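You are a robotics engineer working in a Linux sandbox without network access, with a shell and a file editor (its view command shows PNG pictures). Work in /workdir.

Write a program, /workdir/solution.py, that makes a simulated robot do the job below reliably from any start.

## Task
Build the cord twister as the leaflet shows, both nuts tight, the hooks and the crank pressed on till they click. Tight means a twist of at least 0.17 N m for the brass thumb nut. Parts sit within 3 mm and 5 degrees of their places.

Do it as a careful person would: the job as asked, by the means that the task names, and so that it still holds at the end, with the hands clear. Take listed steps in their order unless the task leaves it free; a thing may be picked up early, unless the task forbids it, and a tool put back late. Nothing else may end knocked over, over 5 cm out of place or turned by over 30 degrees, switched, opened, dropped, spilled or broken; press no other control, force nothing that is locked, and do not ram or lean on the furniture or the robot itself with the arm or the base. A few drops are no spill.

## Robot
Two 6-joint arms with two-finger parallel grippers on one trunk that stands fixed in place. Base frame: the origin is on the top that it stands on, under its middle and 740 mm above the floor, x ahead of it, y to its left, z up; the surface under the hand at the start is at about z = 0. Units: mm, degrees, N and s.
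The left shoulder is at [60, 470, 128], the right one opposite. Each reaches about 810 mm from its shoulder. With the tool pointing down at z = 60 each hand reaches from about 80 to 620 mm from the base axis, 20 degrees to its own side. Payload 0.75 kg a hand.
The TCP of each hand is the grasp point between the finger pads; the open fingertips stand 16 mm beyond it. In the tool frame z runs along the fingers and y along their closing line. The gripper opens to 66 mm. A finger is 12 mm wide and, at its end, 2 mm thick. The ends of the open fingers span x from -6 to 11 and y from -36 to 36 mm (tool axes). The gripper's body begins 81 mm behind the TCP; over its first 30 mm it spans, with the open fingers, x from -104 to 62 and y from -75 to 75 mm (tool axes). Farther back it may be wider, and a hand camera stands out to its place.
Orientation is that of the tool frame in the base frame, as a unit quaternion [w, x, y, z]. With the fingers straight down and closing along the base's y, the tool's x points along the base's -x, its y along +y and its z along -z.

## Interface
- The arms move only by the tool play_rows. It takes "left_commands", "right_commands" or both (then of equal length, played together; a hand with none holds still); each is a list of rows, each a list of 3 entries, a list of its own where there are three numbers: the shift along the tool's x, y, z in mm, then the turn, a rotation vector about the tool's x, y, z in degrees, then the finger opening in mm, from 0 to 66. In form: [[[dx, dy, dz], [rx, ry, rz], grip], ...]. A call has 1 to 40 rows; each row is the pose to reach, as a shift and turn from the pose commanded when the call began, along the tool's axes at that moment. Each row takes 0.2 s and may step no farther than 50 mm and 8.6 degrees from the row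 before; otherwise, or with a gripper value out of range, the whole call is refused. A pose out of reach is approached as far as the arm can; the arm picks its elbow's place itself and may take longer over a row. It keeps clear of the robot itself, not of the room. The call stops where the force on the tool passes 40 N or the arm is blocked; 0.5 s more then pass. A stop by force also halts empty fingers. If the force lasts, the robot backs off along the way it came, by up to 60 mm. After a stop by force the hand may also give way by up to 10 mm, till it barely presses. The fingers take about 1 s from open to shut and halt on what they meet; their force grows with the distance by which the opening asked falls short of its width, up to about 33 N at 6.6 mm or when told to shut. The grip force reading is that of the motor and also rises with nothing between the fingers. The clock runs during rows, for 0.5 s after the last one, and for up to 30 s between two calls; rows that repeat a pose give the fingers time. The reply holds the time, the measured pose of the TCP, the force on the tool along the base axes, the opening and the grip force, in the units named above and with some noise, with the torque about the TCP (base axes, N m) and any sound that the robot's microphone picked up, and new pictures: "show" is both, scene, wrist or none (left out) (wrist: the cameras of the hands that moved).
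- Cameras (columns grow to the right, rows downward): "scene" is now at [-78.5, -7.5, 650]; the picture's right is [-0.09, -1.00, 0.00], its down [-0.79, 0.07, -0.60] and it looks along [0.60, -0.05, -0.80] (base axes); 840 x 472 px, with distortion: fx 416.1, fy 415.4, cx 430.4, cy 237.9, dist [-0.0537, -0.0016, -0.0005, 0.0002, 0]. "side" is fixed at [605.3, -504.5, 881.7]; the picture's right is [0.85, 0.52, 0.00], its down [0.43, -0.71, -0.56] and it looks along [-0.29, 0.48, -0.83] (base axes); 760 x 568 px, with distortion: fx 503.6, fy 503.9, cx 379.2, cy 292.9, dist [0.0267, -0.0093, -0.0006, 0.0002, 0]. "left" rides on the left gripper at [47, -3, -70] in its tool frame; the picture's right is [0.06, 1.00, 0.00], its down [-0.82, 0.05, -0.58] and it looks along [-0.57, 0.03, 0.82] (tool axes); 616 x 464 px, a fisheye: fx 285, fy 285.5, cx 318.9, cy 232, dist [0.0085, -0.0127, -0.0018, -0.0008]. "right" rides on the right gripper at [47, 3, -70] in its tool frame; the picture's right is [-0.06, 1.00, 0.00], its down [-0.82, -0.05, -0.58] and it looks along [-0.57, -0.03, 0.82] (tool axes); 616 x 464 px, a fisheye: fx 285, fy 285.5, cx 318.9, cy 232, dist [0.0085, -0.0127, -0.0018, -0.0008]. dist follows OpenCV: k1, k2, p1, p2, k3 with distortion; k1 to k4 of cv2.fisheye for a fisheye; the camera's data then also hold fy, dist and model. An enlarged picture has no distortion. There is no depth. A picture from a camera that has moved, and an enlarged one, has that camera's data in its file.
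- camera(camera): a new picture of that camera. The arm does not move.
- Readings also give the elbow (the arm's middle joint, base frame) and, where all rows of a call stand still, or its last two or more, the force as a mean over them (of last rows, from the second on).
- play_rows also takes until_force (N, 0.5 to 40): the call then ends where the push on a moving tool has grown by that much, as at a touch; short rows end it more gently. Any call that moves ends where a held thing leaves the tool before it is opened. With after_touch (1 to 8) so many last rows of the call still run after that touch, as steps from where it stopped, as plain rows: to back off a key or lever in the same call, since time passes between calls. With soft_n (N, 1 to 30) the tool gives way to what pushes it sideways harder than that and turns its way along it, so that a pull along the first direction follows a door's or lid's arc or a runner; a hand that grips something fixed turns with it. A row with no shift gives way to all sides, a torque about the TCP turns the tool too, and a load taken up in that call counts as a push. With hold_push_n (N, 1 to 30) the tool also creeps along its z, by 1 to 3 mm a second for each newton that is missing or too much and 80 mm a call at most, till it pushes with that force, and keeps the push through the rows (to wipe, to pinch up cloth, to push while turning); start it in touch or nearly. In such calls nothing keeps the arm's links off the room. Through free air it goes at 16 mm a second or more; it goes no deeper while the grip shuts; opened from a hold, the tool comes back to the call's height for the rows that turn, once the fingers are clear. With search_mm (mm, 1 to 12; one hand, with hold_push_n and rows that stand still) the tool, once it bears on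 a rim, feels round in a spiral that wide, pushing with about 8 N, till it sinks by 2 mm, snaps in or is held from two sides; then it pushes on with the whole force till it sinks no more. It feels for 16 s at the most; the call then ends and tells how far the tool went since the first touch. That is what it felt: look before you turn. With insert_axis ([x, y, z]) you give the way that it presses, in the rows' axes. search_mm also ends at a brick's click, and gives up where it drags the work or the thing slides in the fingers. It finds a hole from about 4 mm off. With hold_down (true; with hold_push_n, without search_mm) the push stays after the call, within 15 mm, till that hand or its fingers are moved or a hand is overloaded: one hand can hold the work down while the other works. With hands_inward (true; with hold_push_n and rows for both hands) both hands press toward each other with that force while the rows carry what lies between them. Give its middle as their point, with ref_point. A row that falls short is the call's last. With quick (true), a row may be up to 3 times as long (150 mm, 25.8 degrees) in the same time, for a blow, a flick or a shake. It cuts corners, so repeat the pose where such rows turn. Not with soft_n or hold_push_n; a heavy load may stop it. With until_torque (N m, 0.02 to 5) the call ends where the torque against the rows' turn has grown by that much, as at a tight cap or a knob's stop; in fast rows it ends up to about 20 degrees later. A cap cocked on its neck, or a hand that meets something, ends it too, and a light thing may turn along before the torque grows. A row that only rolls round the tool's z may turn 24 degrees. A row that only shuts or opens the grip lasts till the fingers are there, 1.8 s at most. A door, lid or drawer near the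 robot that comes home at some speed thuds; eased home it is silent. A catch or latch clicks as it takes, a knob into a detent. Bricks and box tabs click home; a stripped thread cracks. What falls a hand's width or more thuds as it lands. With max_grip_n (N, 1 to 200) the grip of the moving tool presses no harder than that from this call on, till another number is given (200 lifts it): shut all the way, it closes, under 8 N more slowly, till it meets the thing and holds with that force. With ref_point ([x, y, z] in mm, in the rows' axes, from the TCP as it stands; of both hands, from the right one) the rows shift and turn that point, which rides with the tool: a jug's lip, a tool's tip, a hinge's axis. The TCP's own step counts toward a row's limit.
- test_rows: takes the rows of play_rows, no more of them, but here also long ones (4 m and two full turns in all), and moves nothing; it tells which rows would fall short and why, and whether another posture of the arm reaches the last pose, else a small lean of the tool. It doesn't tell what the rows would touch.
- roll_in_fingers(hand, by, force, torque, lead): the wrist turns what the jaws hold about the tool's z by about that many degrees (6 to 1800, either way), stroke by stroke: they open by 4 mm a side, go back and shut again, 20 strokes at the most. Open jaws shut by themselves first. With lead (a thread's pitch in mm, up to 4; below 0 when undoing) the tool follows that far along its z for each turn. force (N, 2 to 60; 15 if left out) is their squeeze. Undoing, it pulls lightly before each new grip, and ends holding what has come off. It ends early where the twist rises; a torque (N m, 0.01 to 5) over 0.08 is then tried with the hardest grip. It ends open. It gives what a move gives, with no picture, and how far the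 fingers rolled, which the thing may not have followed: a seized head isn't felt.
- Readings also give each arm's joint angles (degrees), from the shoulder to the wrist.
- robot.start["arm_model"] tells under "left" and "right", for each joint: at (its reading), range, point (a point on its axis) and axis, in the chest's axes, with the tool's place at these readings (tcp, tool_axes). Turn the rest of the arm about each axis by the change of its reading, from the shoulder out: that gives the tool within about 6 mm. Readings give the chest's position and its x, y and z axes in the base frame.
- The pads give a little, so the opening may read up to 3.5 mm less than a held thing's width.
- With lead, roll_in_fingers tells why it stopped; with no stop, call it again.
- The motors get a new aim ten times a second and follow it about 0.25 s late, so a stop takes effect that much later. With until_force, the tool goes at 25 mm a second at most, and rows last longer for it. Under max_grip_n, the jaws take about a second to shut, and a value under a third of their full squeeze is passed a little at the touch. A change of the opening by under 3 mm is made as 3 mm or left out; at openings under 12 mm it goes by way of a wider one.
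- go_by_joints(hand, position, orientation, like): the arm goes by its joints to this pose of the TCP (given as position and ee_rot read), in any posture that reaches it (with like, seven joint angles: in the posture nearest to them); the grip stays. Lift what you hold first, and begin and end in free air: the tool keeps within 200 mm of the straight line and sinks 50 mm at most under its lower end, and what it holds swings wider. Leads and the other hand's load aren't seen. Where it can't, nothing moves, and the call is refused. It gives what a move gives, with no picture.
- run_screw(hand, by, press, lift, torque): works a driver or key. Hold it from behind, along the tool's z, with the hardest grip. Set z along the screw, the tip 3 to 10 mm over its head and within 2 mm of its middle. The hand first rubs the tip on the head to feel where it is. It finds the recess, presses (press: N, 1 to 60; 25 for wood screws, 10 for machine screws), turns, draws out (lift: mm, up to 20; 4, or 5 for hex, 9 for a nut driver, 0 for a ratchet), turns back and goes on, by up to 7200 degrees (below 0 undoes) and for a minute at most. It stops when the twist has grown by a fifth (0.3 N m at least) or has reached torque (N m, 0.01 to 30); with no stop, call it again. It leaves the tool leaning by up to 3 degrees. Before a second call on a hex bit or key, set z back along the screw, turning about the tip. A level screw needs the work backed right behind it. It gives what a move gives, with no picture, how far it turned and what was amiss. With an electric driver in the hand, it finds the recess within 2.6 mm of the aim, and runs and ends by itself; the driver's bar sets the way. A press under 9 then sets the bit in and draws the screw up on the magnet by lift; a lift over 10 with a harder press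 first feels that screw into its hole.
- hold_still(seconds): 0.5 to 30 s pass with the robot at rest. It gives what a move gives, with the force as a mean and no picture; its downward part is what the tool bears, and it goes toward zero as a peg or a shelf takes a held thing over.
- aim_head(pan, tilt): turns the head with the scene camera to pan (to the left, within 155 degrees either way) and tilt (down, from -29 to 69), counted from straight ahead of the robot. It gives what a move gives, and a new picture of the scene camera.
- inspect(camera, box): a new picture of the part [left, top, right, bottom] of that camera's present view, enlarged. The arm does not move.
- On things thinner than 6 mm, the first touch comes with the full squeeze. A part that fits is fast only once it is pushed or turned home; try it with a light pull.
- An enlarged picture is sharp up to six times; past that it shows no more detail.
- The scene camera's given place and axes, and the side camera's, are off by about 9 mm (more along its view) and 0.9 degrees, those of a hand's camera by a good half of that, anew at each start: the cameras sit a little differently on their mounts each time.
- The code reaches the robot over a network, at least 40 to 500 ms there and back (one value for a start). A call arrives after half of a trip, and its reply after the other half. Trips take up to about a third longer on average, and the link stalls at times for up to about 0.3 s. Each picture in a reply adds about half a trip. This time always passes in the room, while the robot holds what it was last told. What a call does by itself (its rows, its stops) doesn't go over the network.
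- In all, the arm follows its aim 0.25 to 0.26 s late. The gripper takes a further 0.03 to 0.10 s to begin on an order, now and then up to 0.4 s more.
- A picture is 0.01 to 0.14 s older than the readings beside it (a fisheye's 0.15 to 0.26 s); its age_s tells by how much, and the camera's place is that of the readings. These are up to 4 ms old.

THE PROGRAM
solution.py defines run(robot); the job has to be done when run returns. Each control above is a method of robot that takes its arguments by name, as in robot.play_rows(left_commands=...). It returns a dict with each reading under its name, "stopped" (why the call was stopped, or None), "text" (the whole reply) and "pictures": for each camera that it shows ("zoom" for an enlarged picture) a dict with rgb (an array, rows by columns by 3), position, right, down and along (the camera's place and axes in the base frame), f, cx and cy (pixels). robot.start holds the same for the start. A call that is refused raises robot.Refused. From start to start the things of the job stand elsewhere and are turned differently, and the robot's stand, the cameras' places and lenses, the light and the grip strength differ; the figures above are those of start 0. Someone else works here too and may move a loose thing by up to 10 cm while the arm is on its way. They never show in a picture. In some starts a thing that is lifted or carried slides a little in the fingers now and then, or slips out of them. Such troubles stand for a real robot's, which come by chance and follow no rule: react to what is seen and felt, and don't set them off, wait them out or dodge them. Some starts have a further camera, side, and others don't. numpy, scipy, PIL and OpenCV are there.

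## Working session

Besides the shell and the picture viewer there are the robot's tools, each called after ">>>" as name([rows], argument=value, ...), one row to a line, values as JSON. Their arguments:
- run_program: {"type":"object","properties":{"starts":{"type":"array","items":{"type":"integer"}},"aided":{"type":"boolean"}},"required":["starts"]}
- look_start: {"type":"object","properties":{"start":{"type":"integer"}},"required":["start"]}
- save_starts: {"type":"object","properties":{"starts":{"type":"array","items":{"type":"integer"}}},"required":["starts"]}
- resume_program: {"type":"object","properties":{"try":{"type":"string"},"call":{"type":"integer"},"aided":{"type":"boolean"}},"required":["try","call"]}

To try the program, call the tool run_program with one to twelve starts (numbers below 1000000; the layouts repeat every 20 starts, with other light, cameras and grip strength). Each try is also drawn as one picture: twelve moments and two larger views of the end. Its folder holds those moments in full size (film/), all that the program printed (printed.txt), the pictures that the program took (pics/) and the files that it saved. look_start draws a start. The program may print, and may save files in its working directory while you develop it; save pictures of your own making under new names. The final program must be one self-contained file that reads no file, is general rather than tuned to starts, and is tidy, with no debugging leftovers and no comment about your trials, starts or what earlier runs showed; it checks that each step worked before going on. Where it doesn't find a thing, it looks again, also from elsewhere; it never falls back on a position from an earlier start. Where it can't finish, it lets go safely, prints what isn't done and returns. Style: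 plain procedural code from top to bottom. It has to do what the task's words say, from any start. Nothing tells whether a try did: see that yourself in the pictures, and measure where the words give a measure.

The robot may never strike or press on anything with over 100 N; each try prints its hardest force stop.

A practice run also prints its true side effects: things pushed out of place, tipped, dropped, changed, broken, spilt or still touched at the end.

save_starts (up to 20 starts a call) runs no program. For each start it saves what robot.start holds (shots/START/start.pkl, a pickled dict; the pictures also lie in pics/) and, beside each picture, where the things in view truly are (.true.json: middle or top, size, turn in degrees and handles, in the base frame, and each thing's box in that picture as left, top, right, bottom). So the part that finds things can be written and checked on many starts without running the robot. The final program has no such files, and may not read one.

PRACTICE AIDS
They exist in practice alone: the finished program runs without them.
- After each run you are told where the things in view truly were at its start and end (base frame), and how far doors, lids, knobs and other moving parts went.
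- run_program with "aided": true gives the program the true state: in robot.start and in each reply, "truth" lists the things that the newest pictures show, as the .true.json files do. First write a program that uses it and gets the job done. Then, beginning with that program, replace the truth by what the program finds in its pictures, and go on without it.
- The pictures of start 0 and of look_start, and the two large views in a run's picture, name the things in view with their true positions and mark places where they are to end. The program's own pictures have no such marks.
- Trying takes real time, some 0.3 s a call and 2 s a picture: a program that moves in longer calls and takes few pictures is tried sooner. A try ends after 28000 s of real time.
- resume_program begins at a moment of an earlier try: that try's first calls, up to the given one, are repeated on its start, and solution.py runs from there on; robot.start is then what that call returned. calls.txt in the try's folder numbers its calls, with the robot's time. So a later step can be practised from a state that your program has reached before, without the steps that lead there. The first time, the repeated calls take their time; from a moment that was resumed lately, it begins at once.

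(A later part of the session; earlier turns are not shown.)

```bash
cd /workdir && cat src/37_maps.py src/40_calib.py src/45_find.py
```

```text
# ---------------------------------------------------------------- the table seen from above

def level_grid(low, high, height, cell):
    """Points of a level rectangle; rows run along x."""
    xs, ys = np.meshgrid(np.arange(low[0], high[0], cell), np.arange(low[1], high[1], cell), indexing="ij")
    return np.stack([xs, ys, np.full(xs.shape, height)], -1)


def from_above(view, name, grid):
    """A channel at the points of a grid, and how sharply the view shows each of them (0: not at all)."""
    camera = camera_pose(view)
    local = apply(inv(camera), grid)
    uv = pixels(view.lens, local)
    sharpness = (sample(free_mask(view), uv) > 0) * (camera[2, 3] / norm(local, axis=-1)) ** 3 * 300 / camera[2, 3]
    return sample(channel(view, name), uv), sharpness


def correlate(image, kernel):
    return cv2.filter2D(image.astype(np.float32), -1, kernel.astype(np.float32), borderType=cv2.BORDER_CONSTANT)


def annulus(inner, outer, cell):
    """A kernel that takes the mean over a ring, and the angles of its cells."""
    x, y = np.meshgrid(*[np.arange(-(outer // cell) - 1, outer // cell + 2) * cell] * 2, indexing="ij")
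    inside = ramp(np.hypot(x, y), outer + cell / 2, outer - cell / 2) * ramp(np.hypot(x, y), inner - cell / 2, inner + cell / 2)
    return inside / inside.sum(), np.arctan2(y, x)


def likeness(view, kind, grid):
    """How much each point of a grid looks like the middle of a part: a spot of its colour, or a ring of teeth."""
    cell = grid[1, 0, 0] - grid[0, 0, 0]
    paint, sharpness = from_above(view, kind.paint, grid)
    spot = correlate(paint * (sharpness > 0), annulus(-1, kind.spot, cell)[0])
    if kind is not WHITE_GEAR:
        return spot - 1.5 * correlate(paint, annulus(kind.spot + 8, kind.spot + 14, cell)[0])
    colours = from_above(view, "any", grid)[0]
    band, angles = annulus(12.8, 17, cell)
    waves = sum(correlate(colours, band * wave(12 * angles)) ** 2 for wave in (np.cos, np.sin)).sum(2)
    variance = (correlate(colours ** 2, band) - correlate(colours, band) ** 2).sum(2)
    whole = correlate(sharpness > 0, band) > 0.97
    return whole * ramp(spot, 0.3, 0.7) * np.sqrt(5 * waves / (np.abs(variance) + 0.01))


def match_flat(view, shape, grid):
    """The level pose at which a flat shape's edges best lie on the view's, and the share of them that do."""
    cell = grid[1, 0, 0] - grid[0, 0, 0]
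    colours, sharpness = from_above(view, "any", grid)
    dx, dy = np.gradient(cv2.GaussianBlur(colours, (0, 0), 1.0), axis=(0, 1))
    direction = ((dx + 1j * dy) ** 2).sum(2) / ((dx ** 2 + dy ** 2).sum(2) + 0.003)
    direction *= cv2.erode(sharpness, np.ones((5, 5))) > 0
    edges = [outline(pieces, [], [], EZ * 5000, 1.0) for pieces, name in shape if name]
    points, tangents = ((np.vstack(column)[:, :2] @ [1, 1j]) for column in zip(*edges))
    half = int(np.abs(points).max() / cell) + 2
    best = (-np.inf, None)
    for yaw in range(0, 360, 3):
        turn, kernel = np.exp(1j * np.radians(yaw)), np.zeros((2 * half + 1, 2 * half + 1), complex)
        cells = np.round(points * turn / cell) + half * (1 + 1j)
        np.add.at(kernel, (cells.real.astype(int), cells.imag.astype(int)), -(tangents * turn) ** 2 / len(points))
        score = correlate(direction.real, kernel.real) + correlate(direction.imag, kernel.imag)
        where = np.unravel_index(score.argmax(), score.shape)
        best = max(best, (score[where], flat_pose(*grid[where][:2], 0, yaw)), key=lambda option: option[0])
    return best[1], best[0]


def match_area(evidence, grid, pieces, yaws):
    """The level pose at which pieces best cover the evidence (+1 for, -1 against), and the share covered."""
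    cell = grid[1, 0, 0] - grid[0, 0, 0]
    half = int(max(norm(p[:, :2], axis=1).max() for p in pieces) / cell) + 4
    best = (-np.inf, None)
    for yaw in yaws:
        inside = np.zeros((2 * half + 1, 2 * half + 1), np.uint8)
        for piece in pieces:
            corners = (piece @ rot(EZ * yaw).T)[:, 1::-1] / cell + half
            cv2.fillConvexPoly(inside, cv2.convexHull(corners.round().astype(np.int32)), 1)
        kernel = 2.0 * inside - cv2.dilate(inside, np.ones((7, 7)))
        score = correlate(evidence, kernel) / np.abs(kernel).sum()
        where = np.unravel_index(score.argmax(), score.shape)
        if score[where] > best[0]:
            best = (score[where], flat_pose(*grid[where][:2], 0, yaw))
    return best[1], best[0]

# ---------------------------------------------------------------- calibration

FINGER_NOISE = (0.3, 0.3, 0.6, 0.3, 0.3, 0.3)
CALIBRATION_VIEWS = [(0, 0, 0, 190), (-80, 10, -15, 200), (80, 10, 15, 200), (0, 40, 0, 220), (-140, -20, 0, 220), (140, -20, 0, 220)]


def measure_white(arm, view):
    """The camera's colour cast, from the bright and nearly grey table."""
    colours = view.rgb[::4, ::4].reshape(-1, 3)
    grey = colours[(colours.min(1) > 0.45) & (colours.max(1) < 0.96) & (colours.min(1) > 0.75 * colours.max(1))]
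    arm.white = np.median(grey / grey.mean(1, keepdims=True), 0) if len(grey) > 200 else np.ones(3)


def sight_fingers(arm, views):
    """Where the fingertips are in the camera's frame. They are what stays dark in every view."""
    view = SimpleNamespace(arm=arm, lens=views[0].lens, channels={}, rgb=np.max([v.rgb for v in views], 0))
    points, tangents = [], []
    for side in (1, -1):
        for (a, b), way in zip((FINGER_EDGES + [0, views[0].width / 2, 0]) * [1, side, 1], (-1, -1, 1)):
            points.append(np.linspace(a, b, 14)[2:-2])
            tangents.append(np.tile(unit(b - a) * side * way, (10, 1)))
    points, tangents, nominal = np.vstack(points), np.vstack(tangents), inv(arm.given_mount) @ arm.tips
    shifts = np.stack(np.meshgrid(np.arange(-15, 16, 1.5), np.arange(-15, 16, 1.5), np.arange(-21, 22, 3)), -1)
    shifts = shifts.reshape(-1, 1, 3)
    normals = project_edges(view, nominal, points, tangents)[1]
    uv, dark = pixels(view.lens, apply(nominal, points + shifts)), channel(view, "dark")
    score = (sample(dark, uv - 3 * normals) - sample(dark, uv + 3 * normals)).sum(1)
    return fit_edges(view, lambda T: [(points, tangents, "dark")], nominal @ pose(shifts[score.argmax(), 0]),
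                     (4, 4, 4, 0.5, 0.5, 0.5), (6, 4, 3, 2, 2))


def whitener(information, noise):
    """Scales a pose error to unit variance, given a fit's information and the model's own noise."""
    return np.linalg.cholesky(inv(inv(information + 1e-6 * np.eye(6)) + np.diag(np.square(noise)))).T


def level(T):
    return flat_pose(T[0, 3], T[1, 3], 0, heading(T[:, 0]))


def solve_calibration(job):
    """Joint offsets, camera mounts and bed poses that explain all sightings; gives each sighting's misfit."""
    weights = [whitener(s.fit.information, (0.3, 0.3, 0.3, 0.12, 0.12, 0.12)) for s in job.sightings]
    finger_weights = [whitener(arm.fingers.information, FINGER_NOISE) for arm in job.arms]
    spread = np.r_[([3.0] * 6 + [6.0] * 3 + [0.5] * 3) * 2, [100, 100, 30] * len(job.beds)]
    beds = list(job.beds)

    def errors(x):
        for arm, values in zip(job.arms, x[:24].reshape(2, 12)):
            arm.offsets, arm.mount = values[:6], arm.given_mount @ twist(values[6:])
        job.beds = [bed @ flat_pose(dx, dy, 0, turn) for bed, (dx, dy, turn) in zip(beds, x[24:].reshape(-1, 3))]
        seen = [w @ untwist(inv(camera_pose(s) @ s.fit.in_camera) @ job.beds[s.place])
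                for w, s in zip(weights, job.sightings)]
        tips = [w @ untwist(inv(arm.mount @ arm.fingers.pose) @ arm.tips) for w, arm in zip(finger_weights, job.arms)]
        return np.r_[np.ravel(seen) / (1 + np.ravel(seen) ** 2 / 16) ** 0.25, np.ravel(tips), x / spread]

    start = np.concatenate([np.r_[arm.offsets, untwist(inv(arm.given_mount) @ arm.mount)] for arm in job.arms])
    result = least_squares(errors, np.r_[start, np.zeros(3 * len(beds))], ftol=1e-4)
    misfit = errors(result.x)[:6 * len(weights)]
    job.bed = job.beds[-1]
    return norm(misfit.reshape(-1, 6), axis=1)


def add_sighting(job, view, fit):
    """Take a sighting of the bed into the calibration. One that does not fit means the bed has moved."""
    sighting = SimpleNamespace(arm=view.arm, q=view.q, fit=fit, place=len(job.beds) - 1)
    job.sightings.append(sighting)
    if not job.beds or solve_calibration(job)[-1] > 11:
        job.beds.append(level(camera_pose(view) @ fit.in_camera))
        sighting.place += 1
        solve_calibration(job)


def bed_shape(job):
    """The bed's shape, with the parts that have been built on it hiding some of its edges."""
    return BED + [([apply(T, piece) for piece in hull(kind)], None) for kind, T in job.built]


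def find_bed(job, view):
    """Search a view for the bed. While it is bare, the pattern of washers tells which end is which."""
    grid = level_grid((20, -330), (620, 330), 15, 4)
    blue, sharpness = from_above(view, "blue paint", grid)
    guess, share = match_area((2 * blue - 1) * (sharpness > 0), grid, [SLAB], range(0, 180, 5))
    if share < 0.1:
        return None
    rough = track(view, BED[:1], guess, (20, 20, 20, 4, 4, 8), (20, 14, 9, 5, 3))
    fits = [track(view, bed_shape(job), rough.pose @ flat_pose(0, 0, 0, yaw), (3, 3, 8, 3, 3, 2), (4, 3, 2, 2))
            for yaw in (0, 180)]
    marks = [fit.pose[:3, 0] @ job.bed[:3, 0] if job.built else fit.layers.get("steel", 0) for fit in fits]
    fit = fits[np.argmax(marks)]
    return fit if fit.support > 0.6 and fit.count > 150 and np.ptp(marks) > 0.25 else None


def calibrate(job):
    """Find the fingers in each hand's camera, then the arms' and cameras' errors from views of the bed."""
    views = []
    for arm in job.arms:
        for x, y, z, yaw in ((270, 60, 260, 180), (300, 120, 230, 125), (240, 110, 230, 235)):
            travel(job, arm, pose((x, y * arm.sign, z), downward(yaw)))
            views.append(look(arm))
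        measure_white(arm, views[-3])
        arm.fingers = sight_fingers(arm, views[-3:])
        arm.mount = arm.tips @ inv(arm.fingers.pose)
    for view in views:
        sight_bed(job, view)
    for arm in job.arms[::-1]:
        if job.bed is None and not seek_bed(job, arm):
            return False
        for turn, pitch, lean, distance in CALIBRATION_VIEWS:
            target = job.bed[:3, 3] + EZ * WASHER_TOP
            sight_bed(job, look_at(job, arm, target, distance, heading(arm.points[1] - target) + turn, pitch, lean))
    return all(sum(s.arm is arm for s in job.sightings) >= 4 for arm in job.arms)


def sight_bed(job, view):
    fit = view and find_bed(job, view)
    if fit:
        add_sighting(job, view, fit)
        job.depth = max(job.depth, apply(job.bed, SLAB)[:, 0].max() + 15)
    return bool(fit)


def seek_bed(job, arm):
    targets = [(330, 0, 15), (200, 100 * arm.sign, 15), (450, 100 * arm.sign, 15), (330, -100 * arm.sign, 15)]
    return any(sight_bed(job, look_at(job, arm, target, 330)) for target in targets)


def follow_bed(job, view, blockers=()):
    """The bed's pose as this view shows it, which also cancels the camera's own error; None if it has moved away."""
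    fit = track(view, bed_shape(job), job.bed, (2, 2, 1, 0.3, 0.3, 1), (6, 4, 3, 2), blockers)
    if fit.support < 0.5:
        return None
    job.bed = level(fit.pose)
    return fit.pose


# ---------------------------------------------------------------- finding parts

SURVEY = [(330, 300), (120, 220), (430, 400), (330, 30), (470, 170), (250, 430)]
STANDS = [(18, 0, 110), (60, 470, 125), (60, -470, 125)]
LOOSE_SPREAD = (3, 3, 3, 12, 12, 12)
PLATE_SPREAD = (4, 4, 4, 3, 3, 3)


def best_fit(view, kind, starts, pivot, spread, blockers=()):
    """The best fit of a part from several guesses and from nudges of the best; spread is about a frame on the part."""
    def fit(T, reaches):
        return track(view, kind.shape, T, spread_about(T, T @ pivot, spread), reaches, blockers)

    nudges = [pivot @ twist(way * step) @ inv(pivot) for step in np.diag(spread) if step.max() > 2 for way in (1.2, -1.2)]
    best = max((fit(T, (7, 5, 3, 2, 1.5, 1)) for T in starts), key=lambda f: f.score)
    for _ in range(3):
        rival = max((fit(best.pose @ nudge, (4, 3, 2, 1.5, 1, 1)) for nudge in nudges), key=lambda f: f.score)
        if rival.score < best.score + 1:
            break
        best = rival
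    return best


def closer(view, kind, point):
    return view if kind is PLATE else zoom(view, point, kind.size)


def fit_part(job, view, kind, *groups):
    """The pose of a part that lies free, from groups of guesses along one line of sight; None if it isn't there."""
    view, fits = closer(view, kind, apply(groups[0][0], kind.middle)), []
    pieces = [apply(job.bed @ T, piece) for other, T in job.built for piece in hull(other)]
    for starts in groups:
        blockers = [piece for piece in pieces if piece[:, 2].max() > apply(starts[0], kind.middle)[2] + 3]
        fits.append(best_fit(view, kind, starts, pose(kind.middle), PLATE_SPREAD if kind is PLATE else LOOSE_SPREAD, blockers))
    fit = max(fits, key=lambda f: f.score)
    if fit.support < 0.55 or fit.count < 40:
        return None
    job.depth = max(job.depth, apply(fit.pose, kind.middle)[0] + 15)
    return fit.pose


def off_table(grid):
    return np.any([grid[..., 1] < WALL + 25] + [norm(grid[..., :2] - [x, y], axis=2) < radius for x, y, radius in STANDS], 0)


def suspects(job, view, kind, centre, reach, least):
    """Guesses at the loose parts of a kind that a view shows round a centre, the likeliest first."""
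    low, high = np.array(centre[:2]) - reach, np.array(centre[:2]) + reach
    if kind is PLATE:
        T, score = match_flat(view, kind.shape, level_grid(low - 100, high + 100, 20, 3))
        return [shifted(T, 14 * EZ)] if score > least + 0.1 else []
    grid, back = level_grid(low, high, 13, 1.25), inv(camera_pose(view))
    built = np.zeros(view.rgb.shape[:2], np.uint8)
    for piece in [apply(back @ job.bed @ T, p) for other, T in job.built if other.paint == kind.paint for p in hull(other)]:
        cv2.fillConvexPoly(built, cv2.convexHull(pixels(view.lens, piece).astype(np.int32)), 1)
    score = likeness(view, kind, grid) * (from_above(view, kind.paint, grid)[1] > 0.35)
    score[sample(built, pixels(view.lens, apply(back, grid))) > 0] = 0
    score[off_table(grid)] = 0
    guesses = []
    while score.max() > least and len(guesses) < 4:
        point = grid[np.unravel_index(score.argmax(), score.shape)]
        guesses.append(pose(point - kind.middle))
        score[norm(grid - point, axis=2) < kind.spot + 12] = 0
    return guesses


def on_bed(job, point):
    return np.all(np.abs(apply(inv(job.bed), point)[:2]) < SLAB.max(0)[:2] + 8)


def close_view(job, arm, kind, point, turn=0):
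    return look_at(job, arm, point, 260 if kind is PLATE else 150, heading(arm.points[1] - point) + turn, 5)


def examine(job, arm, kind, guess, turn):
    """Look closely at a suspect and try every way in which the part may lie there."""
    point = apply(guess, kind.middle)
    view = close_view(job, arm, kind, point, turn)
    guesses = view and suspects(job, view, kind, point, 65, 0.2)
    if not guesses:
        return None
    guess = min(guesses[:2], key=lambda T: norm(apply(T, kind.middle) - point))
    eye, point = camera_pose(view)[:3, 3], apply(guess, kind.middle)
    points = [eye + (point - eye) * (eye[2] - z) / (eye[2] - point[2]) for z in [point[2]] + [28, 40, 52] * int(on_bed(job, point))]
    T = fit_part(job, view, kind, *([pose(p, guess[:3, :3] @ R) @ pose(-np.array(kind.middle)) for R in kind.rests] for p in points))
    return recheck(job, arm, kind, T) if T is not None and on_bed(job, T[:3, 3]) else T


def recheck(job, arm, kind, T):
    """The pose of a part that should be near T, or None. On the bed, it has gone along wherever that has."""
    local, riding = inv(job.bed) @ T, on_bed(job, T[:3, 3])
    for turn in (0, 60, -60):
        view = close_view(job, arm, kind, apply(T, kind.middle), turn)
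        if view and riding:
            if follow_bed(job, view, [apply(T, piece) for piece in hull(kind)]) is None:
                view = seek_bed(job, arm) and close_view(job, arm, kind, apply(job.bed @ local, kind.middle), turn)
        found = fit_part(job, view, kind, [job.bed @ local, T] if riding else [T]) if view else None
        if found is not None:
            return found


def find(job, kind, first_arm, hint=None):
    """The pose of a loose part: round the hint if there is one, then all over the table, ever less choosily."""
    arms = sorted(job.arms, key=lambda arm: arm is not first_arm)
    places = [(arm, (x, y * arm.sign, 12)) for arm in arms for x, y in SURVEY]
    if hint is not None:
        places.insert(0, (job.arms[int(hint[1] < 0)], (*hint[:2], 12)))
    for least, turn in ((0.4, 0), (0.2, 60), (0.2, -60)):
        tried = []
        for arm, target in places:
            view = look_at(job, arm, target, 330, 180 + turn / 2)
            guesses = suspects(job, view, kind, target, 260, least) if view else []
            for guess in sorted(guesses, key=lambda T: hint is not None and norm(T[:2, 3] - hint[:2])):
                if all(norm(guess[:2, 3] - point) > 15 for point in tried):
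                    tried.append(guess[:2, 3])
                    T = examine(job, arm, kind, guess, turn)
                    if T is not None:
                        return T
```

```bash
cd /workdir && cat src/50_handle.py src/60_fasten.py src/70_build.py src/90_main.py
```

```text
# ---------------------------------------------------------------- choosing a grasp

PITCHES = (0, 10, -10, 20, -20, 30, -30, 38, -38, 45, -45, 52)
HOVER = 30.0


def grasps(job, arm, kind, T):
    """Hand poses that can take a part as it lies, with their costs, the cheapest first."""
    columns, options = obstacles(job), []
    lines = kind.lines or [rot(EZ * way) @ EY for way in heading(T[2]) + np.arange(0, 360, 15)]
    for closing in np.array(lines) @ T[:3, :3].T:
        slope = abs(90 - angle_between(closing, EZ))
        for pitch in PITCHES if slope < (25 if kind.lines else 7) else ():
            G = pose(apply(T, kind.grip), downward(heading(closing) + 90, pitch)) @ pose(EZ * kind.depth)
            lean = angle_between(G[:3, 2], -T[:3, 2])
            if lean < 115 and joint_margin(arm, shifted(G, 10 * EZ)) > 0:
                options.append((pose_cost(job, arm, G, kind.opening, columns) + slope / 3 + abs(pitch) / 15 + lean / 15, G))
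    return sorted((option for option in options if np.isfinite(option[0])), key=lambda option: option[0])


def best_target(job, arm, kind, held, targets):
    """Of these poses for a held part, the one that suits the arm best, after its cost."""
    columns, options = obstacles(job), []
    for T in targets:
        H = T @ inv(held)
        if H[2, 2] < -0.45 and H[2, 0] > -0.72:
            slant = 10 * max(0, -0.2 - H[2, 0]) + 100 * max(0, 0.6 + H[2, 2], -0.62 - H[2, 0])
            cost = pose_cost(job, arm, H, kind.width + 10, columns) + slant
            options.append((cost + (np.isfinite(cost) and 0.7 * max(0, 8 - joint_margin(arm, shifted(H, HOVER * EZ)))), T))
    return min(options, key=lambda option: option[0], default=(np.inf, None))


def plan_move(job, kind, T, targets, tried=()):
    """The arm and the grasp that best bring a part from T to one of the targets, avoiding grasps tried before."""
    def distrust(G):
        return sum(15 * (G[:3, 1] @ F[:3, 1]) ** 8 + 3 * (G[:3, 2] @ F[:3, 2]) ** 60
                   for F in tried if norm(G[:3, 3] - F[:3, 3]) < 20)

    plan = SimpleNamespace(cost=np.inf, kind=kind, targets=targets)
    options = [(cost + distrust(G), arm, G) for arm in job.arms for cost, G in grasps(job, arm, kind, T)]
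    for cost, arm, G in sorted(options, key=lambda option: option[0]):
        if cost < plan.cost:
            cost += best_target(job, arm, kind, inv(G) @ T, targets)[0]
        if cost < plan.cost:
            plan.cost, plan.arm, plan.grasp = cost, arm, G
    return plan


def free_spots(job, arm):
    """Bare places on the table or the board on an arm's side, the barest and handiest first."""
    middle = np.array([280, 190 * arm.sign, 3])
    grid = level_grid(middle - 200, middle + 170, 3, 2)
    view = look_at(job, arm, middle, 330, 180)
    if view is None:
        return []
    colours, sharpness = from_above(view, "any", grid)
    edges = ramp(norm(np.gradient(cv2.GaussianBlur(colours, (0, 0), 1.0), axis=(0, 1)), axis=(0, 3)), 0.03, 0.1)
    taken = (sharpness == 0) | off_table(grid) | (np.abs(apply(inv(job.bed), grid)[..., :2]) < (160, 90)).all(2)
    clutter = cv2.blur(np.maximum(edges, taken).astype(np.float32), (41, 41)) + norm(grid - middle, axis=2) / 8000
    spots = []
    while len(spots) < 6 and (not spots or clutter.min() < 0.15):
        spots.append(grid[np.unravel_index(clutter.argmin(), clutter.shape)])
        clutter[norm(grid - spots[-1], axis=2) < 60] = 1
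    return spots


def ways_down(kind, T, spot):
    """Ways to lay a part down at a spot: the pose in which it settles, and those in which it may be let go."""
    if kind.seat == CLICKED:
        level_axis = turn_onto(T[:3, 2], unit(T[:3, 2] * [1, 1, 0] + 1e-6 * EX)) @ T[:3, :3]
        rests = [pose(spot + 8 * EZ, rot(EZ * way) @ level_axis) @ pose(-np.array(kind.grip)) for way in range(0, 360, 20)]
        return [(laid, [laid]) for laid in rests]
    return [(pose(spot), [pose(spot + EZ * tilt / 3, rot(EZ * way) @ rot(EY * tilt) @ rot(EZ * (side - heading(T[2]))))
                          for way in range(0, 360, 30) for side in (0, 180)]) for tilt in (0, 15, 30)]


def plan_way(job, kind, T, targets, tried):
    """The move straight to the targets if that is easy; else perhaps one that lays the part down for an easier one."""
    best, easy = plan_move(job, kind, T, targets, tried), 60 if kind is PLATE else 20 if kind.seat == CLICKED else 10
    holds = [kind] + [SimpleNamespace(**dict(vars(kind), grip=grip, depth=depth, lines=lines, width=width, opening=width + 13))
                      for grip, depth, lines, width in SPARE_HOLDS.get(kind.name, ())]
    for spot in free_spots(job, job.arms[int(T[1, 3] < 0)]) if best.cost > easy else ():
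        for settled, rests in ways_down(kind, T, spot):
            onward = plan_move(job, kind, settled, targets).cost + angle_between(settled[:3, 2], rests[0][:3, 2]) / 3
            for rank, hold in enumerate(holds if onward < best.cost else ()):
                plan = plan_move(job, hold, T, rests, tried)
                plan.cost += onward + 3 + 3 * rank
                best = min(best, plan, key=lambda option: option.cost)
        if best.targets is not targets and best.cost < easy + 8:
            break
    return best


# ---------------------------------------------------------------- taking and placing

def let_go(arm):
    set_opening(arm, arm.width + 11)
    arm.load = None
    lift(arm, HOVER)


def reach_round(job, arm, kind, T, G, opening):
    """Bring the open fingers round a part, after a last look from above it. Gives its pose, or None if it has gone."""
    set_opening(arm, opening, 1)
    if not travel(job, arm, shifted(G, HOVER * EZ)):
        return None
    fit = track(closer(look(arm), kind, apply(T, kind.middle)), kind.shape, T,
                spread_about(T, pose(apply(T, kind.grip)), (2.5, 2.5, 1.2, 3, 3, 3)), (7, 5, 3, 2, 1.5, 1))
    if fit.support < 0.45:
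        return None
    G = shifted(G, apply(fit.pose, kind.grip) - apply(T, kind.grip))
    line_up(arm, G, apply(T, np.vstack(hull(kind)))[:, 2].max() - G[2, 3] + 12, 0.8)
    lower(arm, G[2, 3], 1.0)
    return fit.pose


def pick(job, arm, kind, T, G):
    T = reach_round(job, arm, kind, T, G, kind.opening)
    if T is None:
        return False
    close_fingers(arm)
    held = inv(hand_pose(arm)) @ T
    closing = held[1, :3] * (EZ if abs(held[1, 2]) > 0.7 else 1 - EZ)
    squared = turn_onto(held[:3, :3] @ unit(closing), EY) @ held[:3, :3]
    arm.load = SimpleNamespace(kind=kind, held=pose(apply(held, kind.grip) * [1, 0, 1], squared) @ pose(-np.array(kind.grip)))
    if not (holding(arm) and lift(arm, HOVER) and holding(arm)):
        let_go(arm)
    return holding(arm)


def sight_load(arm, view):
    """Measure how the part sits in the fingers; it can slide between the pads and turn about their line.
    A hook and the crank are seen end on, which tells nothing of their place along their axis."""
    kind, held, hand = arm.load.kind, arm.load.held, hand_pose(arm, view.q)
    view = closer(view, kind, apply(hand @ held, kind.middle))
    pivot = pose(kind.grip, rot(EZ * (heading(held[1]) - 90)))
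    spread = (3, 0.3, 2.5, 1, 3, 1.5) if kind is PLATE else (2.5, 0.3, 0.03 if kind.seat == CLICKED else 2.5, 1, 7, 6)
    for turns, least in (([0], 0.6), (range(-60, 61, 15), 0.4)):
        fit = best_fit(view, kind, [hand @ held @ pivot @ pose(R=rot(EY * turn)) @ inv(pivot) for turn in turns], pivot, spread)
        if fit.support > least:
            arm.load.held = inv(hand) @ fit.pose
            break


def carried(arm):
    return hand_pose(arm) @ arm.load.held


def aim_at_pin(job, arm, seat):
    """Line a held part up over its pin, by looks at both. Gives the hand's pose at which they meet, or None."""
    kind, H = arm.load.kind, None
    for _ in range(4):
        view = look(arm)
        if not holding(arm):
            return None
        sight_load(arm, view)
        bed = follow_bed(job, view, [apply(carried(arm), piece) for piece in hull(kind)])
        if bed is None:
            seek_bed(job, arm)
            return None
        goal = shifted(bed @ seat, (kind.entry - kind.seat) * EZ)
        if kind.seat > POST_TOP:
            goal = goal @ flat_pose(0, 0, 0, heading((inv(goal) @ carried(arm))[:, 0]))
        bores = apply(arm.load.held, [(*p, 0) for p in (POSTS if kind is PLATE else [(0, 0)])])
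        before, H = H, goal @ inv(arm.load.held)
        if angle_between(H[:3, 2], hand_pose(arm)[:3, 2]) > 12:
            return None
        if before is not None and lined_up(arm, H, bores, 0.9):
            break
        line_up(arm, H, 12, 0.9 if kind is PLATE else 0.6, bores)
    return H


def on_pin(job, kind, T, pin, within=3.5):
    """Whether a part at T sits on its pin, as far down as it goes without force."""
    local = inv(job.bed) @ T
    highest = kind.entry - 3.5 if kind.seat > POST_TOP else kind.seat + 4.2
    return (norm(local[:2, 3] - pin) < within and local[2, 3] < highest and angle_between(local[:3, 2], EZ) < 12
            and (kind is not PLATE or abs(heading(local[:, 0])) < 3))


def put_on(job, arm, seats):
    """Slide a held part onto its pin, in whichever of the seats' turns suits the arm; it is let go only there."""
    kind = arm.load.kind
    for attempt in range(5):
        if not holding(arm):
            return False
        cost, target = best_target(job, arm, kind, arm.load.held, [job.bed @ seat for seat in seats])
        if not np.isfinite(cost):
            return False
        seat = inv(job.bed) @ target
        if not travel(job, arm, shifted(target @ inv(arm.load.held), (kind.entry - kind.seat + HOVER) * EZ)):
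            continue
        H = aim_at_pin(job, arm, seat)
        if H is None:
            continue
        lower(arm, H[2, 3] - 3)
        for search in ({}, {"search_mm": 4}):
            press(arm, 5, **search)
            if not holding(arm):
                return False
            if on_pin(job, kind, carried(arm), seat[:2, 3], 8):
                return True
        if not lift(arm, HOVER):
            return True
    return False


def lay_down(job, arm, rests):
    """Lower a held part gently onto the table."""
    cost, T = best_target(job, arm, arm.load.kind, arm.load.held, rests)
    if np.isfinite(cost) and travel(job, arm, shifted(T @ inv(arm.load.held), 20 * EZ)):
        lower(arm, (T @ inv(arm.load.held))[2, 3], 1.0)


# ---------------------------------------------------------------- screwing down and pressing home

PITCH = 1.0
SCREWING_HEIGHT = 45.0
ON_AXIS = np.array([-3.0, 0, -5])
TIGHT = 0.27  # N m as read: the 0.17 that is asked for, the wrist's own friction and a margin


def from_the_top(job, point, yaws, opening):
    """The arm and the hand pose, as upright as the reach allows, that best bring the fingertips to a point."""
    columns, options = obstacles(job), []
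    for arm in job.arms:
        sideways = unit(np.cross(point - arm.points[1], EZ))
        for yaw in yaws:
            for lean in (0, 4, 8, 12, 16, 22):
                H = pose(point, rot(sideways * lean) @ downward(yaw))
                options.append((pose_cost(job, arm, H, opening, columns) + lean / 2 - joints_for(arm, H)[2] / 100, arm, H))
    cost, arm, H = min(options, key=lambda option: option[0])
    return (arm, H) if np.isfinite(cost) else (None, None)


def stroke_span(job, arm, q):
    """The widest span of the last joint in which the fingers stay level and the hand stays clear."""
    columns, spans = obstacles(job), [[]]
    for angle in range(-155, 156, 10):
        turned = np.r_[q[:5], angle]
        if abs(hand_pose(arm, turned)[2, 1]) < 0.15 and clearance(job, arm, turned, NUT.opening, columns) > 0:
            spans[-1].append(angle)
        else:
            spans.append([])
    span = max(spans, key=len) or [q[5]]
    return span[0], span[-1]


def centre_on(arm, point):
    """Bring the last joint's axis over a nut's middle, the fingertips low on its knurl but clear of the plate.
    False if the hand has to come anew."""
    def miss(q):
        H = hand_pose(arm, q)
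        return np.r_[(apply(H, ON_AXIS) - point)[:2], H[2, 3] - SCREWING_HEIGHT]

    def off_height():
        return not SCREWING_HEIGHT - 3.5 < hand_pose(arm)[2, 3] < max(SCREWING_HEIGHT + 2.5, point[2])

    for _ in range(4):
        if norm(miss(arm.q)[:2]) < 4 and (off_height() or norm(miss(arm.q)[:2]) > 0.7):
            steps = np.eye(6)[[1, 3, 4] if off_height() else [3, 4]]
            slopes = np.array([miss(arm.q + step) - miss(arm.q) for step in steps]).T[:len(steps)]
            trim = np.linalg.solve(slopes, -miss(arm.q)[:len(steps)]) @ steps
            wobble(arm, arm.aim + 0.75 * trim, WRIST_DITHER - 0.7 * SHOULDER * off_height(), 8)
    return norm(miss(arm.q)[:2]) < 1.5 and not off_height()


def wrench(arm):
    """Turn a gripped nut on in small steps. True once it bears the twist, or the pads slip at nearly that."""
    twists = [0.0]
    for _ in range(14):
        if not roll(arm, 2, 2) or abs(arm.width - NUT.width) > 2:
            break
        rest(arm)
        twists.append(arm.reply[arm.side + "_ft_torque"][2])
        if twists[-1] > TIGHT or min(twists[-3:]) > 0.85 * TIGHT:
            return True
    return False


def screw(arm, T, low, high):
    """Turn a nut stroke by stroke till two grips in a row find it tight. Gives its pose, and whether they did."""
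    tight = False
    for _ in range(40):
        roll(arm, low - arm.aim[5], 22)
        fit = best_fit(closer(look(arm), NUT, apply(T, NUT.middle)), NUT, [T], pose(NUT.middle), (2.5, 2.5, 1.5, 1, 1, 6))
        if fit.support < 0.5:
            break
        T = flat_pose(*fit.pose[:3, 3], heading(fit.pose[:, 0]))
        if not centre_on(arm, apply(fit.pose, NUT.grip)):
            break
        close_fingers(arm)
        if abs(arm.width - NUT.width) > 2:
            break
        start, before = arm.q[5], tight
        tight = (before or not roll(arm, high - 15 - arm.aim[5], 7.5, until_torque=0.15)) and wrench(arm)
        T = T @ flat_pose(0, 0, PITCH * (start - arm.q[5]) / 360, start - arm.q[5])
        set_opening(arm, NUT.opening, 2)
        if tight and before:
            return T, True
    return T, False


def tighten(job, T, post):
    """Screw a nut down till it is tight on the plate."""
    for _ in range(20):
        arm, H = from_the_top(job, np.r_[T[:2, 3], SCREWING_HEIGHT], range(0, 360, 15), NUT.opening)
        if arm is None:
            return False
        q = joints_for(arm, H)
        low, high = stroke_span(job, arm, q)
        G = pose(H[:3, 3] - ON_AXIS[2] * EZ, hand_pose(arm, np.r_[q[:5], low])[:3, :3]) @ pose(-ON_AXIS)
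        seen, tight = reach_round(job, arm, NUT, T, G, NUT.opening), False
        if seen is not None:
            T, tight = screw(arm, seen, low, high)
            let_go(arm)
        T = recheck(job, arm, NUT, T)
        if T is None or not on_pin(job, NUT, T, post):
            return False
        if tight and T[2, 3] < PLATE_TOP + 2.5:
            return True
    return False


def press_home(job, kind, T, pin):
    """Push on the top face of a hook or of the crank's hub, a fingertip on each side of its middle, till it clicks."""
    for _ in range(4):
        if any(arm.clicked for arm in job.arms):
            return True
        arm, H = from_the_top(job, apply(T, 24 * EZ), heading(T[:, 0]) + np.array([90, 270]), 18)
        if arm is None:
            return False
        if reach_round(job, arm, kind, T, H, 18) is not None:
            set_opening(arm, 5, 5)
            for force in (10, 16, 22, 27, 30):
                if not arm.clicked:
                    press(arm, force)
            lift(arm, 3)
            let_go(arm)
        T = recheck(job, arm, kind, T)
        if T is None or not on_pin(job, kind, T, pin):
            return False
    return any(arm.clicked for arm in job.arms)


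# ---------------------------------------------------------------- building

def seats_for(job, kind, pin):
    """The poses that a part may take on its pin, in the bed's frame; a gear's teeth fall between its neighbours'."""
    if kind.seat == WASHER_TOP:
        turns = np.arange(0, 360, kind.period) + (15 if kind is WHITE_GEAR else 0)
    else:
        turns = [0] if kind is PLATE else range(0, 360, 15)
    return [flat_pose(*pin, kind.seat, turn) for turn in turns]


def bring(job, kind, pin, hint):
    """Get a part onto its pin, whatever happens to it on the way. Gives its pose there, or None."""
    seats, arm = seats_for(job, kind, pin), job.arms[kind.seat > WASHER_TOP]
    T, tried = None, []
    for _ in range(10):
        if T is None:
            T = find(job, kind, arm, hint)
        if T is None or on_pin(job, kind, T, pin):
            return T
        targets = [job.bed @ seat for seat in seats]
        plan = plan_way(job, kind, T, targets, tried)
        if not np.isfinite(plan.cost):
            return None
        arm, hint = plan.arm, T[:3, 3]
        tried.append(plan.grasp)
        if not pick(job, arm, plan.kind, T, plan.grasp):
            T = None
            continue
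        if plan.targets is not targets:
            lay_down(job, arm, plan.targets)
        elif not put_on(job, arm, seats) and holding(arm):
            lay_down(job, arm, [T])
        T, placed = carried(arm), holding(arm)
        hint = T[:3, 3]
        let_go(arm)
        T = recheck(job, arm, kind, T) if placed else None


def install(job, kind, pin):
    """One part, from finding it to its last turn or click."""
    hint = None
    for _ in range(3):
        for arm in job.arms:
            arm.clicked = False
        T = bring(job, kind, pin, hint)
        if T is None:
            return False
        hint = T[:3, 3]
        if tighten(job, T, pin) if kind is NUT else kind.seat != CLICKED or press_home(job, kind, T, pin):
            turn = heading((inv(job.bed) @ T)[:, 0]) if kind is CRANK else 0
            job.built.append((kind, flat_pose(*pin, PLATE_TOP if kind is NUT else kind.seat, turn)))
            return True
    return False


LEAFLET = [(kind, pin) for kind, pins in ((WHITE_GEAR, WHITE_PINS), (ORANGE_GEAR, HOOK_PINS), (BLACK_GEAR, [CRANK_PIN]),
                                          (PLATE, [(0, 0)]), (NUT, POSTS), (HOOK, HOOK_PINS), (CRANK, [CRANK_PIN]))
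           for pin in pins]


def withdraw(job):
    """Put down whatever is still held and draw both hands back from the work."""
    for arm in job.arms:
        if holding(arm):
            lay_down(job, arm, [pose(spot, rot(EZ * way) @ carried(arm)[:3, :3])
                                for spot in free_spots(job, arm) for way in range(0, 360, 30)])
        if arm.opening < 10:
            let_go(arm)
    for arm in job.arms:
        park(job, arm)


def run(robot):
    job = SimpleNamespace(arms=[make_arm(robot, side) for side in ("left", "right")],
                          sightings=[], beds=[], bed=None, built=[], depth=470.0)
    try:
        if calibrate(job):
            for kind, pin in LEAFLET:
                if not install(job, kind, pin):
                    break
        else:
            print("The cord twister's bed was not found.")
    except robot.Refused as refusal:
        print("The robot refused a call:", refusal)
    withdraw(job)
    undone = [kind.name for kind, _ in LEAFLET[len(job.built):]]
    print("Not done: " + ", ".join(undone) if undone else "The cord twister is built.")
```

```bash
cd /workdir && ./build.sh && ./py tmp/cov.py; cat tmp/run.py; cat tmp/plan3.py; cat tmp/plan.py; cat dev/real.py dev/t16.py dev/trace.py dev/log.py
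```

```text
left 330 300 (array([ 30.,  -8.,  93.,   4.,  97., -31.]), array([273., 300., 337.]))
left 120 220 (array([ 75., -20., 104.,   4.,  97., -76.]), array([ 63., 220., 337.]))
left 430 400 (array([  8.,   3.,  80.,   4.,  98., -10.]), array([373., 400., 337.]))
left 330 30 (array([ 65.,  27.,  48.,  -5., 103., -64.]), array([217.,  30., 322.]))
left 470 170 (array([ 34.,  39.,  25.,   4., 118., -35.]), array([413., 170., 337.]))
left 250 430 (array([  9., -31., 113.,   4., 100., -10.]), array([193., 430., 337.]))
right 330 300 (array([33., -8., 94., -1., 93., 29.]), array([ 273., -300.,  337.]))
right 120 220 (array([ 67.,  -9.,  96.,   5., 100.,  34.]), array([ 120., -220.,  342.]))
right 430 400 (array([11.,  3., 81., -1., 95.,  8.]), array([ 373., -400.,  337.]))
right 330 30 (array([ 67.,  27.,  48., -10., 100.,  61.]), array([217., -30., 322.]))
right 470 170 (array([ 37.,  40.,  24.,  -1., 115.,  33.]), array([ 413., -170.,  337.]))
right 250 430 (array([ 12., -31., 114.,  -1.,  96.,   8.]), array([ 193., -430.,  337.]))
from dbg import *
import pickle,json,glob,os
def state(path):
    job=pickle.load(open(path,'rb')); K={k.name:k for k in (WHITE_GEAR,ORANGE_GEAR,BLACK_GEAR,PLATE,NUT,HOOK,CRANK)}
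    job.built=[(K[k.name],T) for k,T in job.built]; return job
def files(run):
    fs=sorted((f for f in glob.glob(f'runs/{run}/pics/*.png') if int(os.path.basename(f).split('_')[0])>0),key=lambda f:int(os.path.basename(f).split('_')[0]))
    calls=[int(l.split()[0]) for l in open(f'runs/{run}/calls.txt') if l.split()[-1] in('camera','inspect')]
    return dict(zip(calls[::-1],fs[::-1]))
def pic(job,run,n,width=66):
    F=files(run); n=max(k for k in F if k<=n); f=F[n]; side=os.path.basename(f)[:-4].split('_')[1]
    p=json.load(open(f[:-4]+'.json')); p['rgb']=cv2.imread(f)[...,::-1]
    if side=='zoom': return enlarged(pic(job,run,n-1,width),p)
    a={a.side:a for a in job.arms}[side]; a.q=inverse(a,given_camera_pose(p)@inv(a.given_mount)); a.width=width
    return make_view(a,p)
import lib
from plan import *
import data
def case(i,kind,T,n,tried=False):
    job,views=data.load(i); j0=state('runs/032_start11/s0.pkl')
    for a in job.arms:
        if not hasattr(a,"senses"):
            a.senses=np.r_[np.ones(5),np.sign(a.axes[5]@a.home[:3,2])]; a.axes=a.axes*a.senses[:,None]; a.offsets=a.offsets*a.senses
            for v in views:
                if v.arm is a: v.q=v.q*a.senses
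    job.built=[(k,flat_pose(*p,PLATE_TOP if k is NUT else k.seat)) for k,p in LEAFLET[:n]]; job.depth=max(470,apply(job.bed,SLAB)[:,0].max()+15,T[0,3]+15)
    def la(job,arm,target,*a):
        return min((v for v in views if v.arm is arm and camera_pose(v)[2,3]>270),key=lambda v:norm(camera_pose(v)[:2,3]+[60,0]-target[:2]))
    lib.look_at=la
    targets=[job.bed@s for s in seats_for(job,kind,LEAFLET[n][1])]
    F=[grasps(job,job.arms[1],kind,T)[0][1]] if tried else []
    t0=time.time(); d=plan_move(job,kind,T,targets,F); p=plan_relay(job,kind,T,targets,F)
    sp=free_spots(job,job.arms[1]); v=la(job,job.arms[1],np.array([280,-190,6]))
    im=(v.rgb[...,::-1]*255).astype(np.uint8).copy()
    for k,s in enumerate(sp): cv2.putText(im,str(k),tuple(pixels(v.lens,apply(inv(camera_pose(v)),s)).astype(int)-[4,-4]),0,.5,(0,255,0),2)
    print(i,kind.name,'direct %.1f'%d.cost,'relay %.1f'%p.cost,np.isfinite(p.cost) and (p.arm.side,p.kind.grip,p.targets[0][:3,3],joints_for(p.arm,p.grasp).round()),'%.1fs'%(time.time()-t0),len(sp))
    return im
ims=[case(1,NUT,flat_pose(400,-170,6),7),case(2,HOOK,lying((463,-224,14),90,90,(0,0,19.3)),11),case(10,HOOK,lying((375,-245,14),-11,90,(0,0,19.3)),10,True),
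case(11,CRANK,lying((192,-136,8.5),-79,90,(14,0,20)),12,True),case(1,CRANK,lying((300,-200,14),30,90,(14,0,20)),12),case(1,HOOK,lying((300,-200,14),30,90,(0,0,19.3)),9)]
cv2.imwrite('tmp/m.png',cv2.resize(np.vstack([np.hstack(ims[:3]),np.hstack(ims[3:])]),None,fx=.8,fy=.8,interpolation=cv2.INTER_AREA))
from run import *
import time
job=state('runs/032_start11/s0.pkl')
def things(i):
    out={}
    for f in glob.glob(f'shots/{i}/pics/*.true.json'):
        for t in json.load(open(f))['things']:
            if 'centre' in t: out[(t['name'],tuple(t['centre']))]=t
    return list(out.values())
def lying(p,yaw,roll,c): return pose(p,rot(EZ*yaw)@rot(EY*90)@rot(EZ*roll))@pose(-np.array(c))
if __name__=='__main__':
  for i in range(20):
    ts=things(i); g=lambda n:[t for t in ts if n in t['name']]
    b=g('bed')[0]; job.bed=flat_pose(*b['centre'][:2],0,b['yaw']); job.built=[]; job.depth=max(470,apply(job.bed,SLAB)[:,0].max()+15)
    out=[]; t0=time.time(); used={}
    for kind,pin in LEAFLET:
        n={'white gear':'white','orange gear':'orange','black gear':'black gear','cover plate':'plate','thumb nut':'nut','hook':'red hook','crank':'crank'}[kind.name]
        k=used[n]=used.get(n,-1)+1
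        if k<len(g(n)):
            t=g(n)[k]; c=np.array(t['centre'])
            T=lying(c,t['yaw']-90,90,(0,0,19.3)) if kind is HOOK else lying(c,t['yaw']-90,90,(14,0,20)) if kind is CRANK else flat_pose(c[0],c[1],t['foot_top_z'][0],t['yaw'])@pose((-4*(kind is PLATE),0,0))
            job.depth=max(job.depth,apply(T,kind.middle)[0]+15)
            p=plan_move(job,kind,T,[job.bed@s for s in seats_for(job,kind,pin)]); out.append('%4.0f%s'%(p.cost,p.arm.side[0]) if np.isfinite(p.cost) else '  -- ')
        else: out.append('   ? ')
        job.built.append((kind,flat_pose(*pin,PLATE_TOP if kind is NUT else kind.seat)))
    print('%2d'%i,b['centre'][:2],b['yaw'],''.join(out),'%.1fs'%(time.time()-t0))
main=run
_cal=calibrate
def calibrate(job):
    ok=_cal(job); say("cal",ok,len(job.sightings),len(job.beds),ok and untwist(job.bed)[[0,1,5]]); save_state(job,"s0.pkl"); return ok
_ins=install
def install(job,kind,pin):
    ok=_ins(job,kind,pin)
    if ok: save_state(job,"s%d.pkl"%len(job.built))
    return ok

# ---- tracing
import time as _time
_R=[None]; _depth=[0]
def say(*a):
    with open("trace.txt","a") as f: print("[%d %.0f]"%(_R[0].n,_time.time()-_T0)+" "*_depth[0],*a,file=f)
_T0=_time.time()
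def fmt(T): return "None" if T is None else "%s t%.0f h%.0f"%(T[:3,3],angle_between(T[:3,2],EZ),heading(T[:,0]) if T[2,2]>.7 else heading(T[:,2]))
C0={"white gear":((0,0,6),"white"),"orange gear":((0,0,17),"orange"),"black gear":((0,0,17),"black gear"),"thumb nut":((0,0,7),"nut"),"hook":((0,0,19.3),"red hook"),"crank":((14,0,20),"crank"),"cover plate":((4,0,3),"plate")}
def terr(kind,T):
    r=_R[0]
    if T is None or not r.truth: return ""
    c=apply(T,C0[kind.name][0]); ts=[t for t in r.truth if C0[kind.name][1] in t["name"]]
    if not ts: return "true: unseen"
    t=min(ts,key=lambda t:norm(np.array(t["centre"])-c))
    return "| err %s true t%s y%s"%(c-np.array(t["centre"]),t["tilt"],t["yaw"])
def traced(name,show):
    f=globals()[name]
    def g(*a,**k):
        _depth[0]+=1
        try: r=f(*a,**k)
        finally: _depth[0]-=1
        s=show(r,*a,**k)
        if s is not None: say(name,s)
        return r
    globals()[name]=g
_last={}; _seen={}
_bf=best_fit
def best_fit(*a,**k):
    _last["fit"]=_bf(*a,**k); _last.setdefault("fits",[]).append(_last["fit"]); return _last["fit"]
_tk=track
def track(*a,**k):
    _last["track"]=_tk(*a,**k); return _last["track"]
def sc(f): return "s%.2f n%d"%(f.support,f.count)
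_fp=fit_part
def fit_part(job,v,kind,*g):
    _last["fits"]=[]; r=_fp(job,v,kind,*g); f=max(_last["fits"],key=lambda f:f.score)
    say("fit_part %s %s %s %s"%(kind.name,sc(f),fmt(f.pose),terr(kind,f.pose))); return r
traced("find",lambda r,job,kind,*a:"%s %s"%(kind.name,fmt(r)))
def pl(r): return "none" if r is None or not np.isfinite(r.cost) else "%s%.1f %s yaw%.0f pitch%.0f q%s"%("HOLD%g "%r.kind.width if r.kind.grip!=KINDS[r.kind.name].grip else "",r.cost,r.arm.side,heading(r.grasp[:,1])+90,-np.degrees(np.arcsin(r.grasp[2,0])),joints_for(r.arm,r.grasp).round())
traced("plan_way",lambda r,job,kind,T,targets,tried:pl(r)+(" RELAY to "+fmt(r.targets[0]) if r.targets is not targets else ""))
traced("free_spots",lambda r,*a:[s[:2].tolist() for s in r])
traced("reach_round",lambda r,job,arm,kind,T,G,o:"%s moved %s grip-in-hand %s F%s"%(sc(_last["track"]),None if r is None else apply(r,kind.grip)-apply(T,kind.grip),None if r is None else apply(inv(hand_pose(arm))@r,kind.grip),arm.force))
traced("pick",lambda r,job,arm,*a:"%s w%.1f"%(r,arm.width))
_sl=sight_load
def sight_load(arm,view):
    b=arm.load.held; _sl(arm,view); k=arm.load.kind
    say("load",sc(_last["fit"]),apply(arm.load.held,k.grip),"turn",rotvec(arm.load.held[:3,:3]@b[:3,:3].T),fmt(carried(arm)),terr(k,carried(arm)))
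_fb=follow_bed
def follow_bed(job,view,blockers=()):
    b=job.bed; r=_fb(job,view,blockers); f=_last["track"]
    d=untwist(inv(b)@f.pose)
    if f.support<.85 or f.count<100 or norm(d[:2])>1.2: say("bed",sc(f),d)
    return r
traced("press",lambda r,arm,force,*a,**k:"%s %s F%s %s"%(force,fmt(carried(arm)) if arm.load else hand_pose(arm)[:3,3],arm.force,txt(arm)))
traced("lower",lambda r,arm,h,*a:"%s off %.1f"%(r,hand_pose(arm)[2,3]-h) if arm.load or not r else None)
_pl=play
def play(arm,aims,**o):
    r=_pl(arm,aims,**o)
    if len(aims) and not o and np.abs(arm.aim-aims[-1]).max()>.01: say("   >> cut short",arm.side,arm.q.round(),(arm.q-aims[-1]).round(1))
    return r
_lk=look
def look(arm):
    v=_lk(arm)
    if np.abs(arm.q-arm.aim).max()>1.8: say("   >> lag",arm.side,arm.q.round(),(arm.q-arm.aim).round(1))
    return v
def tnut(p):
    ts=[t for t in _R[0].truth or [] if "nut" in t["name"]]
    return ts and (lambda t:(t["centre"],t["yaw"],t["tilt"]))(min(ts,key=lambda t:norm(np.array(t["centre"][:2])-p[:2])))
traced("roll",lambda r,arm,a,step,**o:"%s q6 %.0f z%.1f w%.1f tq %s"%(r,arm.q[5],hand_pose(arm)[2,3],arm.width,arm.reply[arm.side+"_ft_torque"][2]) if o else None)
traced("tighten",lambda r,job,T,post:"==== %s %s"%(r,tnut(T[:3,3])))
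traced("press_home",lambda r,job,kind,*a:"==== %s"%r)
traced("from_the_top",lambda r,*a:r[0] and "%s lean %.0f %s"%(r[0].side,angle_between(r[1][:3,2],-EZ),joints_for(*r).round()))
traced("centre_on",lambda r,arm,p:"%s %s nut z%.1f in-hand %s z%.1f"%(r,sc(_last["fit"]),p[2]-9,apply(inv(hand_pose(arm)),p)-ON_AXIS,hand_pose(arm)[2,3]))
_rs=rest
def rest(arm):
    _rs(arm); _last.setdefault("tq",[]).append(arm.reply[arm.side+"_ft_torque"][2])
_wr=wrench
def wrench(arm):
    _last["tq"]=[]; r=_wr(arm); say("wrench",r,_last["tq"],"w",arm.width,tnut(hand_pose(arm)[:3,3])); return r
traced("stroke_span",lambda r,*a:r)
traced("put_on",lambda r,*a:r)
traced("seek_bed",lambda r,*a:r)
traced("bring",lambda r,job,kind,pin,hint:"==== %s %s"%(kind.name,None if r is None else fmt(inv(job.bed)@r)))
class Logger(Logger):
    def __init__(s,robot): super().__init__(robot); _R[0]=s
    def __getattr__(s,name):
        f=getattr(s._r,name)
        def call(**k):
            r=f(**k); s.n+=1
            if r.get("truth"):
                s.truth=r["truth"]
                for t in s.truth:
                    if t["name"].endswith(("bed","board","leaflet")):
                        key=(t["name"],t["centre"][1]>0 and "board" in t["name"]); now=np.r_[t["centre"][:2],t["yaw"]*2]; was=_seen.setdefault(key,now)
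                        if norm(now-was)>2.5: say("!! MOVED",t["name"],now-was); _seen[key]=now
            odd=[l for l in r["text"].split("\n") if l and not l.startswith(("left_","right_","chest","head","time_s","left joints","right joints","stops so far")) and "so far" not in l] if name not in("camera","inspect") else []
            if odd: say("   >>",name," / ".join(odd)[:260])
            return r
        return call
    def save(s): pass
def new_job(robot):
    return SimpleNamespace(arms=[make_arm(robot,s) for s in ("left","right")],sightings=[],beds=[],bed=None,built=[],depth=470.0)
KINDS={k.name:k for k in (WHITE_GEAR,ORANGE_GEAR,BLACK_GEAR,PLATE,NUT,HOOK,CRANK)}
_ls=load_state
def load_state(robot,path):
    job=_ls(robot,path)
    for a in job.arms:
        if not hasattr(a,"senses"):
            a.senses=np.r_[np.ones(5),np.sign(a.axes[5]@a.home[:3,2])]; a.axes=a.axes*a.senses[:,None]
            a.q=a.q*a.senses; a.aim=a.aim*a.senses; a.offsets=a.offsets*a.senses
            for s in job.sightings:
                if s.arm is a: s.q=s.q*a.senses
    job.built=[(KINDS[k.name],T) for k,T in job.built]; return job

# ---- development harness
import pickle as _pickle, sys as _sys, traceback as _tb
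np.set_printoptions(precision=1, suppress=True, linewidth=200)
class Logger:
    def __init__(s, robot):
        s._r = robot; s.start = robot.start; s.Refused = robot.Refused; s.log = [("start", {}, robot.start)]; s.n = 0; s.truth = robot.start.get("truth")
    def __getattr__(s, name):
        f = getattr(s._r, name)
        def call(**k):
            r = f(**k); s.n += 1; s.log.append((name, k, r))
            if r.get("truth"): s.truth = r["truth"]
            return r
        return call
    def save(s):
        _pickle.dump(s.log, open("log.pkl", "wb"))
def run(robot):
    robot = Logger(robot)
    try: main(robot)
    except Exception: print(_tb.format_exc()[-700:]); say(_tb.format_exc())
    robot.save()
def thing(robot,name,k=0): return [t for t in robot.start["truth"] if name in t["name"]][k]
def txt(arm): return arm.reply["text"].split("time_s")[0].strip()[:400]
def save_state(job,name):
    r=job.arms[0].robot
    for a in job.arms: a.robot=None
    _pickle.dump(job,open(name,"wb"))
    for a in job.arms: a.robot=r
    say("STATE",name,"at call",r.n)
def load_state(robot,path):
    job=_pickle.load(open(path,"rb"))
    for a in job.arms: a.robot=robot
    return job
def zoom_at(arm,view,p,size=40):
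    c=apply(inv(camera_pose(view)),p); uv=pixels(view.lens,c); h=max(52,size/2/norm(c)*285)
    b=[int(max(uv[0]-h,0)),int(max(uv[1]-h,0)),int(min(uv[0]+h,615)),int(min(uv[1]+h,463))]
    return arm.robot.inspect(camera=arm.side,box=b)["pictures"]["zoom"]
def P(arm,label,H=None):
    h=hand_pose(arm); print(label,"z%.1f"%h[2,3],"" if H is None else "d%s"%(h[:3,3]-H[:3,3]),"F",arm.force,"w",arm.width,txt(arm))
def near(robot,name,p):
    t=min((t for t in robot.truth if name in t["name"]),key=lambda t:norm(np.array(t["centre"][:2])-p[:2])); return t["centre"],t["yaw"],t["tilt"]
def lying(p,yaw,roll,c): return pose(p,rot(EZ*yaw)@rot(EY*90)@rot(EZ*roll))@pose(-np.array(c))
def snd(arm):
    t=arm.reply["text"]; return [l for l in t.split("\n") if not l.startswith(("left_","right_","chest","head","time_s"))]
```

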